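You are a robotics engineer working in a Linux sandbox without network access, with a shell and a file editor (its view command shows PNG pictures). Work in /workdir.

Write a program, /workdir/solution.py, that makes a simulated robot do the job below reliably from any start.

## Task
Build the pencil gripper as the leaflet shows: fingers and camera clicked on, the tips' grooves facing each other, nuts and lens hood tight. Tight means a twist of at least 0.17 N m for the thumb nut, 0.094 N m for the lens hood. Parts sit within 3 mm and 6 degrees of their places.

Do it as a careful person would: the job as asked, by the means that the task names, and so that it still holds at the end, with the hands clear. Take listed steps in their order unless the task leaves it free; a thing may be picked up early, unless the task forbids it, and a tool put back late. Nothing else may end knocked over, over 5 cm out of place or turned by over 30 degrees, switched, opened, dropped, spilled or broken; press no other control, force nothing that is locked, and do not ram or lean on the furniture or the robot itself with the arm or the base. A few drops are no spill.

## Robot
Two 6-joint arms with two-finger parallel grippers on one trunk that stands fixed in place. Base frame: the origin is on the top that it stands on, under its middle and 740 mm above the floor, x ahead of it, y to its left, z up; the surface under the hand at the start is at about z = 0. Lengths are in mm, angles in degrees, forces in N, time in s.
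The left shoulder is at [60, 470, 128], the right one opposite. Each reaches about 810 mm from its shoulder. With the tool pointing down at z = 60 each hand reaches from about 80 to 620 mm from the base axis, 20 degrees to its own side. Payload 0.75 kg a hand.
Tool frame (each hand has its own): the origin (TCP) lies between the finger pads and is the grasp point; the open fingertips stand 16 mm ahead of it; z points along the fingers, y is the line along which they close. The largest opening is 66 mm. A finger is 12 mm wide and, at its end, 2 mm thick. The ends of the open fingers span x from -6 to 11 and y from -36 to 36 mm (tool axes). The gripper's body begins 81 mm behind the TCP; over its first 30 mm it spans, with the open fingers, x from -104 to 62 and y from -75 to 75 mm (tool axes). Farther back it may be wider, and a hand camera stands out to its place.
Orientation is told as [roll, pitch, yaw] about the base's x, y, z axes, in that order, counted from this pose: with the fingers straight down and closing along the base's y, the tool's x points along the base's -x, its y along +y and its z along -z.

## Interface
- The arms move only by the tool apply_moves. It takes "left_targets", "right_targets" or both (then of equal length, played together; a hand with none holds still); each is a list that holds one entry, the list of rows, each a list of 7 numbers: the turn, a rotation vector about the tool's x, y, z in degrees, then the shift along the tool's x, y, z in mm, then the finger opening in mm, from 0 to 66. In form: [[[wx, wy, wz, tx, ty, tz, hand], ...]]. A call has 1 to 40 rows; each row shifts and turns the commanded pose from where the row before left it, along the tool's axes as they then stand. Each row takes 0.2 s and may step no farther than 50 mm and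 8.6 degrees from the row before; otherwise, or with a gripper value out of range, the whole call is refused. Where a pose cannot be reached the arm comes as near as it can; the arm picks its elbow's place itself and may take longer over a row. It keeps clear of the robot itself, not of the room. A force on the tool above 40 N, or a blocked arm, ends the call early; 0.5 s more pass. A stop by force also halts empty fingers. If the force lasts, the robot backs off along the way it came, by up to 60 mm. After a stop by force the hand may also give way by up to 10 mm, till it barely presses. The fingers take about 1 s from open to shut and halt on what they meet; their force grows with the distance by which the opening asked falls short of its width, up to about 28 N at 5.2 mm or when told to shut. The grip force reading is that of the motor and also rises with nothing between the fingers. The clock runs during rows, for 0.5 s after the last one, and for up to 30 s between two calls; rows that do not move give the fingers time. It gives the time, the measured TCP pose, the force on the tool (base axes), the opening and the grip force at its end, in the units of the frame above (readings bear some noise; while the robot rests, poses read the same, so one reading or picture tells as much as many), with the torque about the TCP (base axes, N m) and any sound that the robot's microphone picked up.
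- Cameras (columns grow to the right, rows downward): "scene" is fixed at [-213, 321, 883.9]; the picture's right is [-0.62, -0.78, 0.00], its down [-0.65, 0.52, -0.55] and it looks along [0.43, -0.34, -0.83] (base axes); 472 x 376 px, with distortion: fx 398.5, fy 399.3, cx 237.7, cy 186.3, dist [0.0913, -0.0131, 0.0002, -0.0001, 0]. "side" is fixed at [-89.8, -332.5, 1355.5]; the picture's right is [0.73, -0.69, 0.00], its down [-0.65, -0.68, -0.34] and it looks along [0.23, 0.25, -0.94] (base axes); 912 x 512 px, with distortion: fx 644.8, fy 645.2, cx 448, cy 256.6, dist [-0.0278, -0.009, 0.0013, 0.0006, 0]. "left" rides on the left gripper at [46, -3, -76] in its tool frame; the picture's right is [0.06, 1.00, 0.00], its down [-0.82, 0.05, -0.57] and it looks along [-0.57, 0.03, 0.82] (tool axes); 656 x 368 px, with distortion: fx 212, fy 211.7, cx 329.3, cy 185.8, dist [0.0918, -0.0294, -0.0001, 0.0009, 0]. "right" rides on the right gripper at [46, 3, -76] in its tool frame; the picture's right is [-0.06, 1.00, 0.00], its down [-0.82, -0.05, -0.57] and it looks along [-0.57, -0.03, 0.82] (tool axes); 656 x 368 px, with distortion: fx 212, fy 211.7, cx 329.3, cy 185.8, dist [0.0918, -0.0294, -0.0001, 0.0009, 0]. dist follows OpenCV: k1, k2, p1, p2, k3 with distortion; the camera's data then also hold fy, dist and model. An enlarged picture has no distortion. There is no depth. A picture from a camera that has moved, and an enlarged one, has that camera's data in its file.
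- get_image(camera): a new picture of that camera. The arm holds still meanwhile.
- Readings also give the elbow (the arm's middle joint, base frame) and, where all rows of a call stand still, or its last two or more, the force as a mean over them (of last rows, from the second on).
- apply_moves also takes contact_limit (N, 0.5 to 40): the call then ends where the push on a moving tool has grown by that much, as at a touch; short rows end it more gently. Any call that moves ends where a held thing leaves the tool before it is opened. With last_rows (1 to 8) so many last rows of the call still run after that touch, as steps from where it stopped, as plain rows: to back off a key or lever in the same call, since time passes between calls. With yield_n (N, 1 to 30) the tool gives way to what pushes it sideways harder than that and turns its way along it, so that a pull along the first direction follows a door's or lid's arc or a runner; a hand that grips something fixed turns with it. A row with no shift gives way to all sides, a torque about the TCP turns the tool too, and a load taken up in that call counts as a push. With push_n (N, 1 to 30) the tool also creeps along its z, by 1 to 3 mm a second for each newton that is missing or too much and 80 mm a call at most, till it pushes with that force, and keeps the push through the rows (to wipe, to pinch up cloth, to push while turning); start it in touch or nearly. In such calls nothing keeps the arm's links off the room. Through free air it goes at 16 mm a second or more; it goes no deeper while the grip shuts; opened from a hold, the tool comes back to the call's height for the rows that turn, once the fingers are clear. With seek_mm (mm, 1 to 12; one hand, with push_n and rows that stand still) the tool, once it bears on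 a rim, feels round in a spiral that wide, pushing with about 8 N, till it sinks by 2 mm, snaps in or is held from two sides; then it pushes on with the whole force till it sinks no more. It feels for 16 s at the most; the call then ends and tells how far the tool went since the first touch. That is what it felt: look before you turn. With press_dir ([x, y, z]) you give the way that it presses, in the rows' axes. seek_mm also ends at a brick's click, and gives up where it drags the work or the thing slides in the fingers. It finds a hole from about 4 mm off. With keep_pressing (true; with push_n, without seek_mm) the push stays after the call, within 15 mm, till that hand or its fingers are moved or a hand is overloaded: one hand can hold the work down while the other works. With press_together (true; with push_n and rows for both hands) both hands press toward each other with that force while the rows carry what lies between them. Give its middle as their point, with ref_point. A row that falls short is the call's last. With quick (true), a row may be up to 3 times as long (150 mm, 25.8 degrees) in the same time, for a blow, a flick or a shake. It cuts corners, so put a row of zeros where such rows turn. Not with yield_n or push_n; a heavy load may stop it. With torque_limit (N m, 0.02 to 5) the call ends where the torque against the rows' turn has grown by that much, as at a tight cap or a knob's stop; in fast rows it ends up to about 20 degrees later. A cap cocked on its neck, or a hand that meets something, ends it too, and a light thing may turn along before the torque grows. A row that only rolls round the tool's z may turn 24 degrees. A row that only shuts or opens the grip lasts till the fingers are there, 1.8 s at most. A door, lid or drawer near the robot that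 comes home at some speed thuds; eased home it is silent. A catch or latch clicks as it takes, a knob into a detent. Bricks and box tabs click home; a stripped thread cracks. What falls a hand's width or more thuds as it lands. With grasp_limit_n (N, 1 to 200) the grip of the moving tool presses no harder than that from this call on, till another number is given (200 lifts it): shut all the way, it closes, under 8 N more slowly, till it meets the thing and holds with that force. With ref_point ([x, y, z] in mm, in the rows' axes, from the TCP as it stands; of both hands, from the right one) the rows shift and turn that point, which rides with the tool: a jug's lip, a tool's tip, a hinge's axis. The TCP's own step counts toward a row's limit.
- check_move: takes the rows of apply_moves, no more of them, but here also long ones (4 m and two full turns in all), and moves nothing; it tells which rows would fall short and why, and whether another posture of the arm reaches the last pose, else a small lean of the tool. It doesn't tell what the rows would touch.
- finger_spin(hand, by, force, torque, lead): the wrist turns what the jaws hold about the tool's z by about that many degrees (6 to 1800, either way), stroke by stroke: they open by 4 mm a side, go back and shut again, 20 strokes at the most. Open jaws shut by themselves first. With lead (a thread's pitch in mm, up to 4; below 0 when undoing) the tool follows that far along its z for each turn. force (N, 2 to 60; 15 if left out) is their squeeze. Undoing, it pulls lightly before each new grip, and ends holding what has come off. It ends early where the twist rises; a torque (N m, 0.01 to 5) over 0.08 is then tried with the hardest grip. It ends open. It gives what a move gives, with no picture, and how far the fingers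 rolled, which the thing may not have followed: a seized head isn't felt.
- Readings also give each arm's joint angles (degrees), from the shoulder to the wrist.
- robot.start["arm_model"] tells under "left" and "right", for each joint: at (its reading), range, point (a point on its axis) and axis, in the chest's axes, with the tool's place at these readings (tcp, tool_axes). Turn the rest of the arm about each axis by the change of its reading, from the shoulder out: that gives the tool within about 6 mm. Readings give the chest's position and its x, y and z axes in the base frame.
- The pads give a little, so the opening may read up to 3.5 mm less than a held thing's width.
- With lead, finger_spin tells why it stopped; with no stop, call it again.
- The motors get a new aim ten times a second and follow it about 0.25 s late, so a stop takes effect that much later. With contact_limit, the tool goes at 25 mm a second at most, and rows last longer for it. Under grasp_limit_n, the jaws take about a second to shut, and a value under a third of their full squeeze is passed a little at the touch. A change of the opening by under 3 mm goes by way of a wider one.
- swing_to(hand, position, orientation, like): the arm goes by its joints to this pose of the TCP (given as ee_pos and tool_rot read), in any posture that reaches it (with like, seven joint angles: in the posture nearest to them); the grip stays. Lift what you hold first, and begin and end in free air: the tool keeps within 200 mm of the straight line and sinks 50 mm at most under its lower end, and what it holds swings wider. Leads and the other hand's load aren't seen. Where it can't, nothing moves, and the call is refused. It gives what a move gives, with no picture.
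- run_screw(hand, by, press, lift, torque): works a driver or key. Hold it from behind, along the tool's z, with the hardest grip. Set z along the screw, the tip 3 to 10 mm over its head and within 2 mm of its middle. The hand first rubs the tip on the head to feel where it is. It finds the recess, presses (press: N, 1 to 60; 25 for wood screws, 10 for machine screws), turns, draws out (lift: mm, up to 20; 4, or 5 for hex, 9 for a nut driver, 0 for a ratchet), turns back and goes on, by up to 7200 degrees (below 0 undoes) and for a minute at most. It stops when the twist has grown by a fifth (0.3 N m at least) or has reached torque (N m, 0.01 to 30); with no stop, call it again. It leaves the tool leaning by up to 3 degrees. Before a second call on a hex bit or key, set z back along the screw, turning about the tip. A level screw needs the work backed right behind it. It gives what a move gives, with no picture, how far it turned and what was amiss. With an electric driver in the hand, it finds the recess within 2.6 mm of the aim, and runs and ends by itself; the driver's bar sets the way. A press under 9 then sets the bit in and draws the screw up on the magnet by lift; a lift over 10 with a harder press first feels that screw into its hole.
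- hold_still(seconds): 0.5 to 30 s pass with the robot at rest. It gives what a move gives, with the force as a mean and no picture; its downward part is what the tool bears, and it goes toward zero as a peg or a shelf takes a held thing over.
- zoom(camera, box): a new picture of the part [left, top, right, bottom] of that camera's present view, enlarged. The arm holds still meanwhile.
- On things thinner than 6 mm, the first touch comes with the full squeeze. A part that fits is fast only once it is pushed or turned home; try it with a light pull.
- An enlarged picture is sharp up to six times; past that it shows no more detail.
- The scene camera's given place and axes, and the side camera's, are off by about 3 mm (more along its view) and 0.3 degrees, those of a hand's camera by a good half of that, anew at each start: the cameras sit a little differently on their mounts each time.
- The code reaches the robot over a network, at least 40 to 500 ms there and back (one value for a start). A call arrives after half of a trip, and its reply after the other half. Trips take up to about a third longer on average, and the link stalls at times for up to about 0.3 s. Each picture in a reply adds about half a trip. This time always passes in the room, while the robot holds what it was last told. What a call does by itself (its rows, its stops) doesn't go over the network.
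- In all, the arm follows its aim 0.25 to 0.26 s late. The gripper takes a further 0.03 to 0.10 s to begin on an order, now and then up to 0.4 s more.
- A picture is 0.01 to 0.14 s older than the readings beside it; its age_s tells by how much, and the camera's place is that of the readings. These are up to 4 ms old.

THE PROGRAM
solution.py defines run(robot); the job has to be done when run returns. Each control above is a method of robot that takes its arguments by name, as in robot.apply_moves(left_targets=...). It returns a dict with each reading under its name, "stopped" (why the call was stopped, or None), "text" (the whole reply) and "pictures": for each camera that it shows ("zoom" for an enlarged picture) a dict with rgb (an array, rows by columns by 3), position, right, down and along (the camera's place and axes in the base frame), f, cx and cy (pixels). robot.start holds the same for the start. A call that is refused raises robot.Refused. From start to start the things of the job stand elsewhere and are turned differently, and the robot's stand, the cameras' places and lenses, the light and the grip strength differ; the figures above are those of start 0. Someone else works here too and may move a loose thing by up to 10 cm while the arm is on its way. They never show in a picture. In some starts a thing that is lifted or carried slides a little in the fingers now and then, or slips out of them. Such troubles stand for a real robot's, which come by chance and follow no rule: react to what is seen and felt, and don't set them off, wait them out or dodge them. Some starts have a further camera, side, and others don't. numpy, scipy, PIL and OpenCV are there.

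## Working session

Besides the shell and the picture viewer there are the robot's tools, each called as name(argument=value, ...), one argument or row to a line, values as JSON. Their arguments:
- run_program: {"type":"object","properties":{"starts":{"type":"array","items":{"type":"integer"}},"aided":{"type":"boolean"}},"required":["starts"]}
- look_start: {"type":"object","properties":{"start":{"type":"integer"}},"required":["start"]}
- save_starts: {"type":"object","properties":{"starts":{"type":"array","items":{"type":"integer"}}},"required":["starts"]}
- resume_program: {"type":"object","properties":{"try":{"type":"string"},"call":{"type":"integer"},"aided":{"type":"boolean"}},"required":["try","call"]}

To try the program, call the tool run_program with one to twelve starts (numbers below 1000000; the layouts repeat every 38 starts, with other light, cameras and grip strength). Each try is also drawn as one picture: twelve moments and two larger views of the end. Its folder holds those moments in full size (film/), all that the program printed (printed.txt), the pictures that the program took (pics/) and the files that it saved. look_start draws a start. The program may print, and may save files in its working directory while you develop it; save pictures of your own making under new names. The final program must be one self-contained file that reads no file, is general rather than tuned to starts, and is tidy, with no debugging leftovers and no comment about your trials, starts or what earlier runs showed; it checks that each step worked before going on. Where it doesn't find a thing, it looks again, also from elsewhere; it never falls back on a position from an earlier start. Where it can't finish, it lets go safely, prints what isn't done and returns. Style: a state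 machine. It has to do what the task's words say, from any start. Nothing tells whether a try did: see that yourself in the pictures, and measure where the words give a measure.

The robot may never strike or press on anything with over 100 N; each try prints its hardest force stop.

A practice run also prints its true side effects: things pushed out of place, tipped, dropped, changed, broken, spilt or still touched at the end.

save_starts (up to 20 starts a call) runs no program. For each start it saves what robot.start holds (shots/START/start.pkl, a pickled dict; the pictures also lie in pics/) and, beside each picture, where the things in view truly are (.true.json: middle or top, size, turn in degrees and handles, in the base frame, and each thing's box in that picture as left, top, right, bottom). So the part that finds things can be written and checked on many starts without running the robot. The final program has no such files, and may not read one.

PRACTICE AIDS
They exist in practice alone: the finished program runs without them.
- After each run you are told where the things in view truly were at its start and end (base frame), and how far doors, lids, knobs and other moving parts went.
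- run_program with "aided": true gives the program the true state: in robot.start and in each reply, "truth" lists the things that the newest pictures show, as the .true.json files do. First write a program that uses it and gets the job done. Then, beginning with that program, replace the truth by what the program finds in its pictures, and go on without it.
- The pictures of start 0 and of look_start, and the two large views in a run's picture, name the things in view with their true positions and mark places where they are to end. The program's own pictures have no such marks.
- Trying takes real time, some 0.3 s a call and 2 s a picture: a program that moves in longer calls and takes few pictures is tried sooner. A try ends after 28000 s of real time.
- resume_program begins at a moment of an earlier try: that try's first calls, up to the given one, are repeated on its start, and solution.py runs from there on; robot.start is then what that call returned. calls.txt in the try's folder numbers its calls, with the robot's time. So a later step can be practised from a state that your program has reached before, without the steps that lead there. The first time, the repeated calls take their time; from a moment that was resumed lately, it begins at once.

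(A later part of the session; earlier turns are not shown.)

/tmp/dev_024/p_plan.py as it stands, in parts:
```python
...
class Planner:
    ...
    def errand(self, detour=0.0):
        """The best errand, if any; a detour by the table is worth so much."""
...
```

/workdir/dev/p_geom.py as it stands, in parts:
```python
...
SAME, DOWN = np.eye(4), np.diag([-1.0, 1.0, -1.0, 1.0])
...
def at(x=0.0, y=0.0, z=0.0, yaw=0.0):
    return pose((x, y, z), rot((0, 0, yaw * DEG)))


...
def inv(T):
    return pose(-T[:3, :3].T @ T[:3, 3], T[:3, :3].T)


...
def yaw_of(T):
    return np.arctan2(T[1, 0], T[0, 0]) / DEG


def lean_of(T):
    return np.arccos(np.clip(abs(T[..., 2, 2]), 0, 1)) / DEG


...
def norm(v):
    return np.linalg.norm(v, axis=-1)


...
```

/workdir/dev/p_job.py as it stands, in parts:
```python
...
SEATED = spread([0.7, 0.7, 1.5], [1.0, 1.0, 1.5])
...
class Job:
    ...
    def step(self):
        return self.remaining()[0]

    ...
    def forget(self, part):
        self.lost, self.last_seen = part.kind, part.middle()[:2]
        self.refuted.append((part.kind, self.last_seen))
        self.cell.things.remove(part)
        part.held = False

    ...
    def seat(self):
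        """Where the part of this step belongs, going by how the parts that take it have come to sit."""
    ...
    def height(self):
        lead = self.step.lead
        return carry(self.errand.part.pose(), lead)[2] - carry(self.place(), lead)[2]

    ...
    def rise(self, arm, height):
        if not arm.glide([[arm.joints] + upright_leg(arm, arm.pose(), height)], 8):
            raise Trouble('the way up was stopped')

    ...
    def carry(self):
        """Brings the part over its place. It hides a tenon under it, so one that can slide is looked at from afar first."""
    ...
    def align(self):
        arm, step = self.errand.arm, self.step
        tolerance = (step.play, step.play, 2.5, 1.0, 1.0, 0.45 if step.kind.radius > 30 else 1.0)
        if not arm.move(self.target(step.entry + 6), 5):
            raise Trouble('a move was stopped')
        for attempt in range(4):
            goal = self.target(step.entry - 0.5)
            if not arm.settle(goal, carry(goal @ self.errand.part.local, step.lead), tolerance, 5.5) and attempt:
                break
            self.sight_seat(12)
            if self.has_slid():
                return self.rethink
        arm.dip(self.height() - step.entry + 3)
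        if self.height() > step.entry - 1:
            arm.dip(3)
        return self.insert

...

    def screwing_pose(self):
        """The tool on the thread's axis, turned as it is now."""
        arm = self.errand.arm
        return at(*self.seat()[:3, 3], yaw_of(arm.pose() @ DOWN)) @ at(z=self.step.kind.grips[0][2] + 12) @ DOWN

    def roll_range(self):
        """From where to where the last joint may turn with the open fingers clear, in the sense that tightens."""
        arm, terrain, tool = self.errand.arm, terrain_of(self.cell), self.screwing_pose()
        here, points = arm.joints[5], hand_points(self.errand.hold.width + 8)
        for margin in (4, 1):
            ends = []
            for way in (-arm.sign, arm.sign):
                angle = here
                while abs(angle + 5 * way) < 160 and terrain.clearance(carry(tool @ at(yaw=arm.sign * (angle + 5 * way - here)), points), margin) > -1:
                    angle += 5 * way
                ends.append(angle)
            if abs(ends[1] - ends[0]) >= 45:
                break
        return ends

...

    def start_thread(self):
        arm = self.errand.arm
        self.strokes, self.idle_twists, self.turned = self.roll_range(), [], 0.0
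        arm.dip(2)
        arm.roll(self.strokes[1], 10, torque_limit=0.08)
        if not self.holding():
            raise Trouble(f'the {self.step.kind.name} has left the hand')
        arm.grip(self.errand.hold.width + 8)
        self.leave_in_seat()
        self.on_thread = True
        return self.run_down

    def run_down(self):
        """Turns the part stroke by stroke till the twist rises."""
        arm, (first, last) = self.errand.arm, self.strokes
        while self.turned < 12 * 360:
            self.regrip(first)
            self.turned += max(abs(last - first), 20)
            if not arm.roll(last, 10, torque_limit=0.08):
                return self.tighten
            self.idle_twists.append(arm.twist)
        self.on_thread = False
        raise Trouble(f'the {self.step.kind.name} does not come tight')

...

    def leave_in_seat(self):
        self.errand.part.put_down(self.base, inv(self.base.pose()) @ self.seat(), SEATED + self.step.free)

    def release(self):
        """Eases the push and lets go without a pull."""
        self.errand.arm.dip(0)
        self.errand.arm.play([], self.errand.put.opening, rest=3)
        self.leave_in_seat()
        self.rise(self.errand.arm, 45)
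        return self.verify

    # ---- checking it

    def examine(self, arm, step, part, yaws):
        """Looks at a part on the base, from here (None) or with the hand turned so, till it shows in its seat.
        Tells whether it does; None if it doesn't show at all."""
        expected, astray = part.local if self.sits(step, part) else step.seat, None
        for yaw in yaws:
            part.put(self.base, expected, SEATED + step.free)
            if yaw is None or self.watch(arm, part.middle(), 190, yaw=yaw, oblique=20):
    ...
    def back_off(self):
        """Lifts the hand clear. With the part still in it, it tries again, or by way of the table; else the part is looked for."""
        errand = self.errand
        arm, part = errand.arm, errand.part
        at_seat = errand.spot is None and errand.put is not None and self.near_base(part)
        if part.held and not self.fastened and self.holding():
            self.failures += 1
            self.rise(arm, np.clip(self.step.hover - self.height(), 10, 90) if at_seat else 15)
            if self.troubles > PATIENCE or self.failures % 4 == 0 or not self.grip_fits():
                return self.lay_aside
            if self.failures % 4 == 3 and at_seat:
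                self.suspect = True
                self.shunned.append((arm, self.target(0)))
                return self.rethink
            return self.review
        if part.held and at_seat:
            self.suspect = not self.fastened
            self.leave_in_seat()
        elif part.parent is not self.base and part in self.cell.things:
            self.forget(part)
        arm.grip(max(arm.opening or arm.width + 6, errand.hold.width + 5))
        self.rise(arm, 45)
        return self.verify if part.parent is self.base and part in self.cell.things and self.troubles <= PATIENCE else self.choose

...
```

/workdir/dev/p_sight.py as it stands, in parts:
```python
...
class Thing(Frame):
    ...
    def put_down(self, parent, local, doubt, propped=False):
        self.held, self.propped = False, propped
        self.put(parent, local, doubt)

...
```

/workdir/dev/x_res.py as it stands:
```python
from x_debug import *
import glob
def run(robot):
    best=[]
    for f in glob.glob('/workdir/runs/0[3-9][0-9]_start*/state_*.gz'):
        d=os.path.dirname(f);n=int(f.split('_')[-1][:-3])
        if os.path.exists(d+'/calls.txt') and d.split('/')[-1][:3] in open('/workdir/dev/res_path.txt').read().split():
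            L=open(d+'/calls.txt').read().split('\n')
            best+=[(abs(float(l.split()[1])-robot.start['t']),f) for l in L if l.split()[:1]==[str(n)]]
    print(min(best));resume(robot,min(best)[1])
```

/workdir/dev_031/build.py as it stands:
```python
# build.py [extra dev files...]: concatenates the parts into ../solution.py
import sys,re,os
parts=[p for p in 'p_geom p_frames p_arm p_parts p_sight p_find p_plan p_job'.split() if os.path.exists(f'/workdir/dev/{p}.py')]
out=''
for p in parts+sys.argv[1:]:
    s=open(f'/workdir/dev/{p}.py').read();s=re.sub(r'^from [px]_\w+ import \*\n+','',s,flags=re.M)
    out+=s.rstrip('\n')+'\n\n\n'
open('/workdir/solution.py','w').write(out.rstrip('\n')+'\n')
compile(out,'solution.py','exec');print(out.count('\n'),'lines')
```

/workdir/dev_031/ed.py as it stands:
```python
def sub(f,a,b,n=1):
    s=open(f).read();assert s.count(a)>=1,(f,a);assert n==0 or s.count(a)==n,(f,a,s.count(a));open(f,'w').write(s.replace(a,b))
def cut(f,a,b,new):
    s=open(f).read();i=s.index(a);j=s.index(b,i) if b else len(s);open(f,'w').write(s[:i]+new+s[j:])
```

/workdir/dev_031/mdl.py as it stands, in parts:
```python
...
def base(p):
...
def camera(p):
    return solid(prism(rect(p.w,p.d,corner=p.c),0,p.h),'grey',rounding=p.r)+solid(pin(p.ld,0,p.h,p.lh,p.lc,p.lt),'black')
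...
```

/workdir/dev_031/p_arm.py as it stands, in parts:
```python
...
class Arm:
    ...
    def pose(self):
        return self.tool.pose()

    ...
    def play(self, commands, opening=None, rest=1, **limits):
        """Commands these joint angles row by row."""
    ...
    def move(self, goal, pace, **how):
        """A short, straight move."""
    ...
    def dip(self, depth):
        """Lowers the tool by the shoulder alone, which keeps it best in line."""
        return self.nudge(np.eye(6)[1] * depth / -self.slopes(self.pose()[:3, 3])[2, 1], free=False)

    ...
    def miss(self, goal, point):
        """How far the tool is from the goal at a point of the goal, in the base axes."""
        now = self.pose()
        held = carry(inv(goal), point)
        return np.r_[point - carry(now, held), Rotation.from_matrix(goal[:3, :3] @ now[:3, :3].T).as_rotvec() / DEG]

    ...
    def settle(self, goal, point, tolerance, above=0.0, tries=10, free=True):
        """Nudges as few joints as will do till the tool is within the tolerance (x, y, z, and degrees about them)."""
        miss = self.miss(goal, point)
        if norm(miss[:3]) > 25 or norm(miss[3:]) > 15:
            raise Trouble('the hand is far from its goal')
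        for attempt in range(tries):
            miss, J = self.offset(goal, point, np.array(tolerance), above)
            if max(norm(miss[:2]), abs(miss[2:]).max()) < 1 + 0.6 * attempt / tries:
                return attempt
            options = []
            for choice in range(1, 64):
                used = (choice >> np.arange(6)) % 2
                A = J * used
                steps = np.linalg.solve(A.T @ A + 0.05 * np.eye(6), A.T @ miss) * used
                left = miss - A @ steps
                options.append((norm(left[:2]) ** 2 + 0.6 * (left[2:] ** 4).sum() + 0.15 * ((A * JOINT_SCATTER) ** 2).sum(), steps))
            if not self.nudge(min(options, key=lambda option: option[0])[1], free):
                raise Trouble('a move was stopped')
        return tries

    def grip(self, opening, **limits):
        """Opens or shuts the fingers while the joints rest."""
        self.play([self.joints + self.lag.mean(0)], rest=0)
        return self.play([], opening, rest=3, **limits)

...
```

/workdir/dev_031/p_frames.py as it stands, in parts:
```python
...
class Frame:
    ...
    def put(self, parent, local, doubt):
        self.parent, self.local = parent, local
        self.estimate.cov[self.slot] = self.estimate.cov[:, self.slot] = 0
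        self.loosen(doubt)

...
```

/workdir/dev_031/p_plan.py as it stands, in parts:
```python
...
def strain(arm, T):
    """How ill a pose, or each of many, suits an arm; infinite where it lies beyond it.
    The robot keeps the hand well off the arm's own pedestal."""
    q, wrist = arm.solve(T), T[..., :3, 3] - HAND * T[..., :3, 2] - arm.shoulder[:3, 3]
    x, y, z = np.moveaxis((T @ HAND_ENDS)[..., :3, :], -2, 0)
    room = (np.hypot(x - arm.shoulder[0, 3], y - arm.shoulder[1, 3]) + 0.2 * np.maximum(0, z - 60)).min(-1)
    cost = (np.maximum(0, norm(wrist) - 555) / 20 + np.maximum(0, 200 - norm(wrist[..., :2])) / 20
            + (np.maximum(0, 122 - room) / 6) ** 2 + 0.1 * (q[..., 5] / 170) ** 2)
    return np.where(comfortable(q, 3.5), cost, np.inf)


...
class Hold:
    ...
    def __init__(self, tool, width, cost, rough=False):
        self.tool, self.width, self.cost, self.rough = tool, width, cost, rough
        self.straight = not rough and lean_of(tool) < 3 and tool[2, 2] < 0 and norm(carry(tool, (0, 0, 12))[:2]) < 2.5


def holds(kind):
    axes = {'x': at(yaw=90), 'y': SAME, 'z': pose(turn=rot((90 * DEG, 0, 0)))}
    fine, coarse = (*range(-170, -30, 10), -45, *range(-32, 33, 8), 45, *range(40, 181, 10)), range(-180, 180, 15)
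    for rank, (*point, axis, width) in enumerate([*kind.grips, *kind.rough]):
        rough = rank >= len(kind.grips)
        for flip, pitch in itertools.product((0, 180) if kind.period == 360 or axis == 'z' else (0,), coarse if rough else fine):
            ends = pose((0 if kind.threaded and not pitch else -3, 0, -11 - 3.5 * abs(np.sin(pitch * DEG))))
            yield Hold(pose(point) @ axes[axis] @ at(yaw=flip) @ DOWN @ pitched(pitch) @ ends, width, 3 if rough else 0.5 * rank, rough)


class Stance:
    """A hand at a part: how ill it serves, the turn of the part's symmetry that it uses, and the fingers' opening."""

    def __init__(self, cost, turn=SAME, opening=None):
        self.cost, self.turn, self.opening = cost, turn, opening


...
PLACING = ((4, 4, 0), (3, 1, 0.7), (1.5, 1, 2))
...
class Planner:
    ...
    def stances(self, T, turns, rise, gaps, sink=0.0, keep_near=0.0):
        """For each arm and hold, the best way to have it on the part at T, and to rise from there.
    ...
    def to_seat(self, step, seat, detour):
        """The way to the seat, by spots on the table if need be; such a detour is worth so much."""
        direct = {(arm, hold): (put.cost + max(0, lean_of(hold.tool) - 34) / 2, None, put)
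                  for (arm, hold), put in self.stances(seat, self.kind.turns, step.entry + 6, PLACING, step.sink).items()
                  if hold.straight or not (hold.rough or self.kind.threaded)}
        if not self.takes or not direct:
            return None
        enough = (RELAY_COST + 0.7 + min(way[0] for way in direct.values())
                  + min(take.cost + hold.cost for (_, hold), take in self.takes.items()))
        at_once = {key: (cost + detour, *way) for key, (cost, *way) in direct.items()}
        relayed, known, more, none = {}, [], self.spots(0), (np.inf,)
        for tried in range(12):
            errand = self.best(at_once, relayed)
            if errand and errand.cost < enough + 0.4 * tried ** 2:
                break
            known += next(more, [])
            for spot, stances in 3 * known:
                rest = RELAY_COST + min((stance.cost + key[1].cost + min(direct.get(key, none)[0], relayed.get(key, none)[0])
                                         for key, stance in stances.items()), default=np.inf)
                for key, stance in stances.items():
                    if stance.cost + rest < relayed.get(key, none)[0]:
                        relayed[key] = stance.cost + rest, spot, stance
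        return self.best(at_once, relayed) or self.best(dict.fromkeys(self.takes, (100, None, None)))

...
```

```bash
cd /workdir/dev; export OMP_NUM_THREADS=1 OPENBLAS_NUM_THREADS=1
cat > e_.py <<'E'
from ed import *
sub('p_plan.py','''    The robot keeps the hand well off the arm's own pedestal."""''','''    The hand wanders when the elbow is nearly straight, and the robot keeps it well off the arm's own pedestal."""''')
sub('p_plan.py','(np.maximum(0, norm(wrist) - 555) / 20 + np.maximum','((np.maximum(0, 62 - q[..., 2]) / 17) ** 2 + np.maximum')
sub('p_plan.py','''self.straight = not rough and lean_of(tool) < 3 and tool[2, 2] < 0 and norm(carry(tool, (0, 0, 12))[:2]) < 2.5''','''self.straight = not rough and lean_of(tool) < 20 and tool[2, 2] < 0''')
sub('p_plan.py','''ends = pose((0 if kind.threaded and not pitch else -3, 0,''','''ends = pose((-3, 0,''')
sub('p_arm.py','''        """Nudges as few joints as will do till the tool is within the tolerance (x, y, z, and degrees about them)."""''','''        """Nudges as few joints as will do till the tool is within the tolerance (x, y, z, and degrees about them).
        One that was to stay above its goal and has sunk past it is not drawn back."""''')
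sub('p_arm.py','''< 1 + 0.6 * attempt / tries:''','''< 1 + 0.6 * attempt / tries or above and self.miss(goal, point)[2] > 1.5:''')
sub('p_job.py','''            if not arm.settle(goal, carry(goal @ self.errand.part.local, step.lead), tolerance, 5.5) and attempt:
                break
''','''            nudges = arm.settle(goal, carry(goal @ self.errand.part.local, step.lead), tolerance, 5.5)
            if self.height() < step.entry - 1.9:
                return self.insert
            if attempt and not nudges:
                break
''')
cut('p_job.py','    def start_thread(self):','    def run_down(self):','''    def start_thread(self):
        """Leaves the part on the start of its thread and sets the open hand upright round it."""
        arm = self.errand.arm
        self.leave_in_seat(self.errand.hold.width + 8)
        self.strokes, self.idle_twists, self.turned, self.on_thread = self.roll_range(), [], 0.0, True
        arm.move(self.screwing_pose(), 4)
        return self.run_down

''')
cut('p_job.py','    def leave_in_seat(self):','    # ---- checking it','''    def leave_in_seat(self, opening):
        """Eases the push and lets go without a pull."""
        self.errand.arm.dip(0)
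        self.errand.arm.play([], opening, rest=3)
        self.errand.part.put_down(self.base, inv(self.base.pose()) @ self.seat(), SEATED + self.step.free)

    def release(self):
        self.leave_in_seat(self.errand.put.opening)
        self.rise(self.errand.arm, 45)
        return self.verify

''')
sub('p_job.py','''        if part.held and at_seat:
            self.suspect = not self.fastened
            self.leave_in_seat()
        elif part.parent is not self.base and part in self.cell.things:
            self.forget(part)
        arm.grip(max(arm.opening or arm.width + 6, errand.hold.width + 5))
''','''        opening = max(arm.opening or arm.width + 6, errand.hold.width + 5)
        if part.held and at_seat:
            self.suspect = not self.fastened
            self.leave_in_seat(opening)
        elif part.parent is not self.base and part in self.cell.things:
            self.forget(part)
        arm.grip(opening)
''')
E
python e_.py; grep -n "def cut" -A6 ed.py; grep -n "def start_thread" -A14 p_job.py; python build.py; for s in 1 2 5; do timeout 500 python tjob.py $s | tail -5; done;  python build.py x_debug x_res
```

```text
3:def cut(f,a,b,new):
4-    s=open(f).read();i=s.index(a);j=s.index(b,i) if b else len(s);open(f,'w').write(s[:i]+new+s[j:])
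518:    def start_thread(self):
519-        """Leaves the part on the start of its thread and sets the open hand upright round it."""
520-        arm = self.errand.arm
521-        self.leave_in_seat(self.errand.hold.width + 8)
522-        self.strokes, self.idle_twists, self.turned, self.on_thread = self.roll_range(), [], 0.0, True
523-        arm.move(self.screwing_pose(), 4)
524-        return self.run_down
525-
526-    def run_down(self):
527-        """Turns the part stroke by stroke till the twist rises."""
528-        arm, (first, last) = self.errand.arm, self.strokes
529-        while self.turned < 12 * 360:
530-            self.regrip(first)
531-            self.turned += max(abs(last - first), 20)
532-            if not arm.roll(last, 10, torque_limit=0.08):
2524 lines
1 19s cpu 362 calls l:board(0,0) l:motor(2,16) l:ring(1,8) l:shell(0,0) l:guide(1,8) l:pinion(1,0) r:jaw(3,0)>[165.  25.]0 l:jaw(0,0) r:jaw(4,24) l:cover(0,0) l:bearing(3,24) l:nut(0,0) r:nut(2,16) | a pose is out of reach; a pose is out of reach; a pose is out of reach; a pose is out of reach; a pose is out of reach; a pose is out of reach; a pose is out of reach; not mounted: thumb nut, gripper finger, gripper finger, grooved tip, grooved tip, camera post, camera, lens hood; 
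2 17s cpu 312 calls l:board(1,0) r:motor(2,16) l:ring(0,0) r:shell(1,0) l:guide(2,16) l:pinion(2,8) r:jaw(1,8) r:jaw(0,0) l:cover(0,0) l:bearing(0,0) r:nut(2,16) | a pose is out of reach; a pose is out of reach; a pose is out of reach; a pose is out of reach; a pose is out of reach; a pose is out of reach; a pose is out of reach; not mounted: thumb nut, thumb nut, gripper finger, gripper finger, grooved tip, grooved tip, camera post, camera, lens hood; 
5 19s cpu 362 calls l:board(0,0) l:motor(2,16) l:ring(0,0) l:shell(0,0) l:guide(2,16) r:pinion(4,24) r:jaw(3,0)>[140.   0.]0 l:jaw(0,0) r:jaw(3,24) l:cover(0,0) l:bearing(0,0) l:nut(2,16) r:nut(2,16) | a pose is out of reach; a pose is out of reach; a pose is out of reach; a pose is out of reach; a pose is out of reach; a pose is out of reach; a pose is out of reach; not mounted: thumb nut, gripper finger, gripper finger, grooved tip, grooved tip, camera post, camera, lens hood; 
2683 lines
```

```bash
cd /workdir/dev; export OMP_NUM_THREADS=1 OPENBLAS_NUM_THREADS=1
cat > e_.py <<'E'
from ed import *
sub('p_plan.py','''        """The way to the seat, by spots on the table if need be; such a detour is worth so much."""
        direct = {(arm, hold): (put.cost + max(0, lean_of(hold.tool) - 34) / 2, None, put)
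                  for (arm, hold), put in self.stances(seat, self.kind.turns, step.entry + 6, PLACING, step.sink).items()
                  if hold.straight or not (hold.rough or self.kind.threaded)}
''','''        """The way to the seat, by spots on the table if need be; such a detour is worth so much.
        The arm that brings a threaded part also has to turn it."""
        turning = {arm: strain(arm, upright_round(self.kind, seat)) if self.kind.threaded else 0 for arm in self.arms}
        direct = {(arm, hold): (put.cost + turning[arm] + max(0, lean_of(hold.tool) - 34) / 2, None, put)
                  for (arm, hold), put in self.stances(seat, self.kind.turns, step.entry + 6, PLACING, step.sink).items()
                  if turning[arm] < np.inf and (hold.straight or not (hold.rough or self.kind.threaded))}
''')
sub('p_plan.py','''class Stance:
''','''def upright_round(kind, seat, yaw=0.0):
    """The tool on the axis of a threaded part in its seat."""
    return at(*seat[:3, 3], yaw) @ at(z=kind.grips[0][2] + 12) @ DOWN


class Stance:
''')
cut('p_job.py','    def screwing_pose(self):','    def roll_range(self):','''    def screwing_pose(self):
        return upright_round(self.step.kind, self.seat(), yaw_of(self.errand.arm.pose() @ DOWN))

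''')
E
python e_.py; python build.py; for s in 1 2 3 4 5; do timeout 500 python tjob.py $s | tail -5; done & for s in 6 7 8 9 10; do timeout 500 python tjob.py $s | tail -5; done; wait;  python build.py x_debug x_res
```

```text
2529 lines
6 25s cpu 572 calls l:board(1,8) r:motor(0,0) l:ring(2,16) l:shell(1,8) l:guide(2,16) r:pinion(2,8) r:jaw(0,0) r:jaw(0,0) l:cover(1,8) r:bearing(0,0) r:nut(0,0) r:nut(0,0) r:finger(1,0) r:finger(2,8) r:tip(0,0) r:tip(3,24) r:post(1,0) r:camera(0,0) r:hood(0,0) | the gripper is built; 
1 41s cpu 646 calls l:board(0,0) l:motor(2,16) l:ring(1,8) l:shell(0,0) l:guide(1,8) l:pinion(1,0) r:jaw(3,0)>[165.  25.]0 l:jaw(0,0) r:jaw(4,24) l:cover(0,0) l:bearing(3,24) l:nut(0,0) l:nut(2,16) r:finger(4,0)>[165.  26.]0 l:finger(1,0) r:finger(4,0)>[165.  24.]0 l:finger(1,0) l:tip(1,0) r:tip(7,32)>[190.  25.]0 l:tip(0,0) l:post(1,0) l:camera(0,0) l:hood(0,0) | the gripper is built; 
7 23s cpu 574 calls l:board(1,0) r:motor(0,0) r:ring(1,8) l:shell(0,0) l:guide(0,0) r:pinion(1,0) r:jaw(1,8) r:jaw(2,24) l:cover(0,0) l:bearing(0,0) l:nut(0,0) r:nut(0,0) r:finger(2,8) r:finger(1,0) r:tip(2,16) r:tip(1,0) r:post(3,0) r:camera(3,8) l:hood(3,8) | the gripper is built; 
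2 27s cpu 596 calls l:board(1,0) r:motor(2,16) l:ring(0,0) r:shell(1,0) l:guide(2,16) l:pinion(2,8) r:jaw(1,8) r:jaw(0,0) l:cover(0,0) l:bearing(0,0) r:nut(3,0)>[165.   0.]0 l:nut(0,0) r:nut(0,0) r:finger(2,8) r:finger(1,0) r:tip(2,8) r:tip(1,8) r:post(2,0) r:camera(2,0) r:hood(4,8) | the gripper is built; 
8 26s cpu 579 calls l:board(1,8) r:motor(2,16) l:ring(0,0) l:shell(1,0) l:guide(2,16) r:pinion(1,0) r:jaw(1,8) r:jaw(0,0) l:cover(0,0) r:bearing(0,0) l:nut(1,8) r:nut(0,0) r:finger(2,8) r:finger(1,0) r:tip(2,8) r:tip(1,0) l:post(2,0) r:camera(2,0) r:hood(4,8) | the gripper is built; 
3 25s cpu 574 calls l:board(3,24) r:motor(0,0) r:ring(0,0) l:shell(2,16) l:guide(2,16) r:pinion(1,0) r:jaw(0,0) r:jaw(2,16) l:cover(2,16) r:bearing(2,24) r:nut(1,0) r:nut(0,0) r:finger(1,0) r:finger(1,0) r:tip(0,0) r:tip(1,8) r:post(1,8) r:camera(1,8) r:hood(0,0) | the gripper is built; 
9 25s cpu 578 calls l:board(1,8) r:motor(0,0) l:ring(1,0) l:shell(1,0) l:guide(1,8) l:pinion(1,0) r:jaw(1,8) r:jaw(4,24) l:cover(1,0) r:bearing(1,0) l:nut(0,0) r:nut(0,0) r:finger(2,8) r:finger(1,0) r:tip(2,16) r:tip(2,24) r:post(3,0) r:camera(3,8) r:hood(6,8) | the gripper is built; 
4 29s cpu 642 calls l:board(0,0) r:motor(1,0) l:ring(2,16) r:shell(1,8) l:guide(0,0) r:pinion(2,8) r:jaw(2,16) r:jaw(0,0) l:cover(0,0) l:bearing(0,0) l:nut(0,0) l:nut(0,0) l:finger(1,0) r:finger(2,16) l:tip(1,0) r:tip(1,8) r:post(4,0)>[165.   0.]0 l:post(1,0) r:camera(3,0)>[165.   0.]0 l:camera(0,0) r:hood(3,0)>[165.   0.]0 l:hood(0,0) | the gripper is built; 
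10 25s cpu 575 calls l:board(2,16) r:motor(1,8) l:ring(2,16) r:shell(2,16) l:guide(2,16) r:pinion(1,0) r:jaw(0,0) r:jaw(0,0) l:cover(2,16) l:bearing(3,16) r:nut(0,0) r:nut(0,0) r:finger(1,0) r:finger(2,24) r:tip(0,0) r:tip(0,0) r:post(1,0) r:camera(0,0) r:hood(0,0) | the gripper is built; 
5 33s cpu 666 calls l:board(0,0) l:motor(2,16) l:ring(0,0) l:shell(0,0) l:guide(2,16) r:pinion(4,24) r:jaw(3,0)>[140.   0.]0 l:jaw(0,0) r:jaw(3,24) l:cover(0,0) l:bearing(0,0) l:nut(2,16) r:nut(3,0)>[165.   0.]0 l:nut(0,0) l:finger(1,0) r:finger(4,0)>[165.  -0.]0 l:finger(1,0) l:tip(2,8) l:tip(3,0) l:post(4,24) r:camera(3,0)>[165.   0.]0 l:camera(0,0) r:hood(3,0)>[165.   0.]0 l:hood(0,0) | the gripper is built; 
2688 lines
```

```bash
cd /workdir/runs; for d in 031_start*; do echo $d $(grep -E '== choose (10|11|16|18) ' $d/trace.txt | sed 's/ == choose /:/; s/ cpu.*//' | tr '\n' ' ') $(grep MOUNTED $d/trace.txt | tail -1 | sed 's/.*base//'); done
```

```text
031_start18 [429]:10 [551]:11 [571]:11 [824]:16 [878]:18 [276.98 -53.28 -0.01] -90.57
031_start32 [441]:10 [526]:10 [651]:11 [674]:11 [937]:16 [1009]:18 [321.21 -0.22 0. ] -90.29
031_start34 [418]:10 [541]:11 [880]:16 [948]:18 [954]:18 [959]:18 [327.5 -1.65 -0.01] -90.24
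031_start40 [418]:10 [441]:10 [547]:11 [824]:16 [888]:18 [318.1 0.34 0.01] -90.11
031_start42 [401]:10 [504]:11 [763]:16 [829]:18 [848]:18 [271.35 46.98 -0.01] -90.46
031_start45 [422]:10 [527]:11 [793]:16 [863]:18 [320.31 2.24 -0.02] -89.67
031_start46 [488]:10 [597]:11 [626]:11 [634]:11 [640]:11 [661]:11 [684]:11 [924]:16 [996]:18 [320.8 -0.96 -0.01] -90.48
031_start47 [517]:10 [548]:10 [553]:10 [669]:11 [954]:16 [1033]:18 [327.84 2.71 -0. ] -89.36
031_start49 [382]:10 [537]:11 [793]:16 [875]:18 [317.52 -1.57 0. ] -90.73
031_start50 [416]:10 [531]:11 [801]:16 [867]:18 [317.13 0.9 -0. ] -89.50
031_start57 [417]:10 [526]:11 [945]:16 [1011]:18 [1022]:18 [1028]:18 [320.57 -0.47 0.01] -89.92
031_start59 [456]:10 [475]:10 [589]:11 [608]:11 [884]:16 [946]:18 [322.9 2.13 0.01] -90.04
```

resume_program(
  try="031_start47",
  call=1033,
)

```text
start 47: the program ran to its end; ended at 2389 s after 279 calls; force stops 0; side effects: none; picture: runs/035_start47/film.png
truly, at the start (base frame, mm): gripper motor middle [216.0, -71.0, 28.0], turned -115.0 degrees; driver board middle [518.0, 128.0, 18.0], turned -72.0 degrees; light ring middle [269.0, 162.0, 4.0], turned 26.0 degrees; motor shell middle [172.0, 36.0, 12.0], turned -155.0 degrees; jaw guide middle [165.0, 309.0, 8.0], turned -5.0 degrees; pinion middle [411.0, 144.0, 5.0], turned -88.0 degrees; slotted cover middle [399.0, 320.0, 15.0], turned -82.0 degrees; ball bearing middle [199.0, -196.0, 5.0], turned -101.0 degrees; toothed jaw middle [528.0, -24.0, 17.0], turned 105.0 degrees; grooved tip middle [421.0, -374.0, 15.0], turned 153.0 degrees; toothed jaw middle [435.0, -266.0, 17.0], turned 91.0 degrees; grooved tip middle [375.0, -109.0, 15.0], turned 51.0 degrees; camera post middle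 [510.0, -228.0, 25.0], turned -151.0 degrees; thumb nut middle [292.0, -342.0, 12.0], turned -132.0 degrees; gripper finger middle [363.0, -179.0, 26.0], turned -31.0 degrees; thumb nut middle [397.0, 34.0, 12.0], turned -174.0 degrees
truly, at the end (base frame, mm): gripper motor middle [320.0, 0.0, 56.0], turned 90.0 degrees; light ring middle [320.0, -1.0, 32.0], turned 90.0 degrees; motor shell middle [320.0, 0.0, 48.0], turned -90.0 degrees; jaw guide middle [320.0, 0.0, 68.0], turned 90.0 degrees; pinion middle [321.0, 0.0, 70.0], turned 23.0 degrees; slotted cover middle [320.0, 0.0, 79.0], turned 90.0 degrees; ball bearing middle [321.0, 0.0, 79.0], turned -109.0 degrees; toothed jaw middle [304.0, 1.0, 82.0], turned 89.0 degrees; grooved tip middle [321.0, 15.0, 138.0], turned -90.0 degrees; toothed jaw middle [338.0, -1.0, 82.0], turned -90.0 degrees; grooved tip middle [320.0, -16.0, 138.0], turned 88.0 degrees; camera post middle [368.0, 0.0, 53.0], turned -4.0 degrees; thumb nut middle [320.0, -46.0, 94.0], turned -134.0 degrees; gripper finger middle [311.0, -15.0, 113.0], turned 88.0 degrees; thumb nut middle [320.0, 46.0, 94.0], turned -23.0 degrees; gripper finger middle [330.0, 15.0, 113.0], turned -90.0 degrees
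(0.5, '/workdir/runs/031_start47/state_1033.gz')
the gripper is built
```

resume_program(
  try="031_start32",
  call=937,
)

```text
start 32: the program ran to its end; ended at 2244 s after 376 calls; force stops 0; side effects: none; picture: runs/036_start32/film.png
truly, at the start (base frame, mm): gripper motor middle [466.0, 342.0, 28.0], turned 138.0 degrees; driver board middle [378.0, 276.0, 18.0], turned -101.0 degrees; light ring middle [193.0, 55.0, 4.0], turned -139.0 degrees; motor shell middle [349.0, 148.0, 12.0], turned 102.0 degrees; jaw guide middle [69.0, 143.0, 8.0], turned -80.0 degrees; pinion middle [248.0, -402.0, 5.0], turned 74.0 degrees; slotted cover middle [234.0, 308.0, 15.0], turned -57.0 degrees; ball bearing middle [432.0, 63.0, 5.0], turned 100.0 degrees; toothed jaw middle [253.0, -208.0, 17.0], turned -114.0 degrees; grooved tip middle [330.0, -119.0, 15.0], turned 153.0 degrees; toothed jaw middle [494.0, -20.0, 17.0], turned 80.0 degrees; grooved tip middle [193.0, -220.0, 15.0], turned -148.0 degrees; camera post middle [364.0, -298.0, 25.0], turned -8.0 degrees; thumb nut middle [189.0, -329.0, 12.0], turned 100.0 degrees; gripper finger middle [382.0, -366.0, 26.0], turned 138.0 degrees; thumb nut middle [213.0, -37.0, 12.0], turned 173.0 degrees
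truly, at the end (base frame, mm): gripper motor middle [320.0, 0.0, 56.0], turned -90.0 degrees; driver board middle [320.0, -27.0, 41.0], turned 90.0 degrees; light ring middle [320.0, 0.0, 32.0], turned 90.0 degrees; motor shell middle [320.0, -1.0, 48.0], turned 90.0 degrees; jaw guide middle [320.0, 0.0, 68.0], turned 90.0 degrees; pinion middle [321.0, 1.0, 70.0], turned -63.0 degrees; slotted cover middle [320.0, 0.0, 79.0], turned 90.0 degrees; ball bearing middle [320.0, 0.0, 79.0], turned 41.0 degrees; toothed jaw middle [337.0, 1.0, 82.0], turned -90.0 degrees; grooved tip middle [320.0, -15.0, 138.0], turned 89.0 degrees; toothed jaw middle [303.0, 2.0, 82.0], turned 89.0 degrees; grooved tip middle [320.0, 16.0, 138.0], turned -90.0 degrees; camera post middle [368.0, 0.0, 53.0], turned -177.0 degrees; thumb nut middle [320.0, -46.0, 94.0], turned 87.0 degrees; gripper finger middle [330.0, 17.0, 113.0], turned -90.0 degrees; thumb nut middle [320.0, 46.0, 94.0], turned 142.0 degrees
(0.0, '/workdir/runs/031_start32/state_937.gz')
the gripper is built
```

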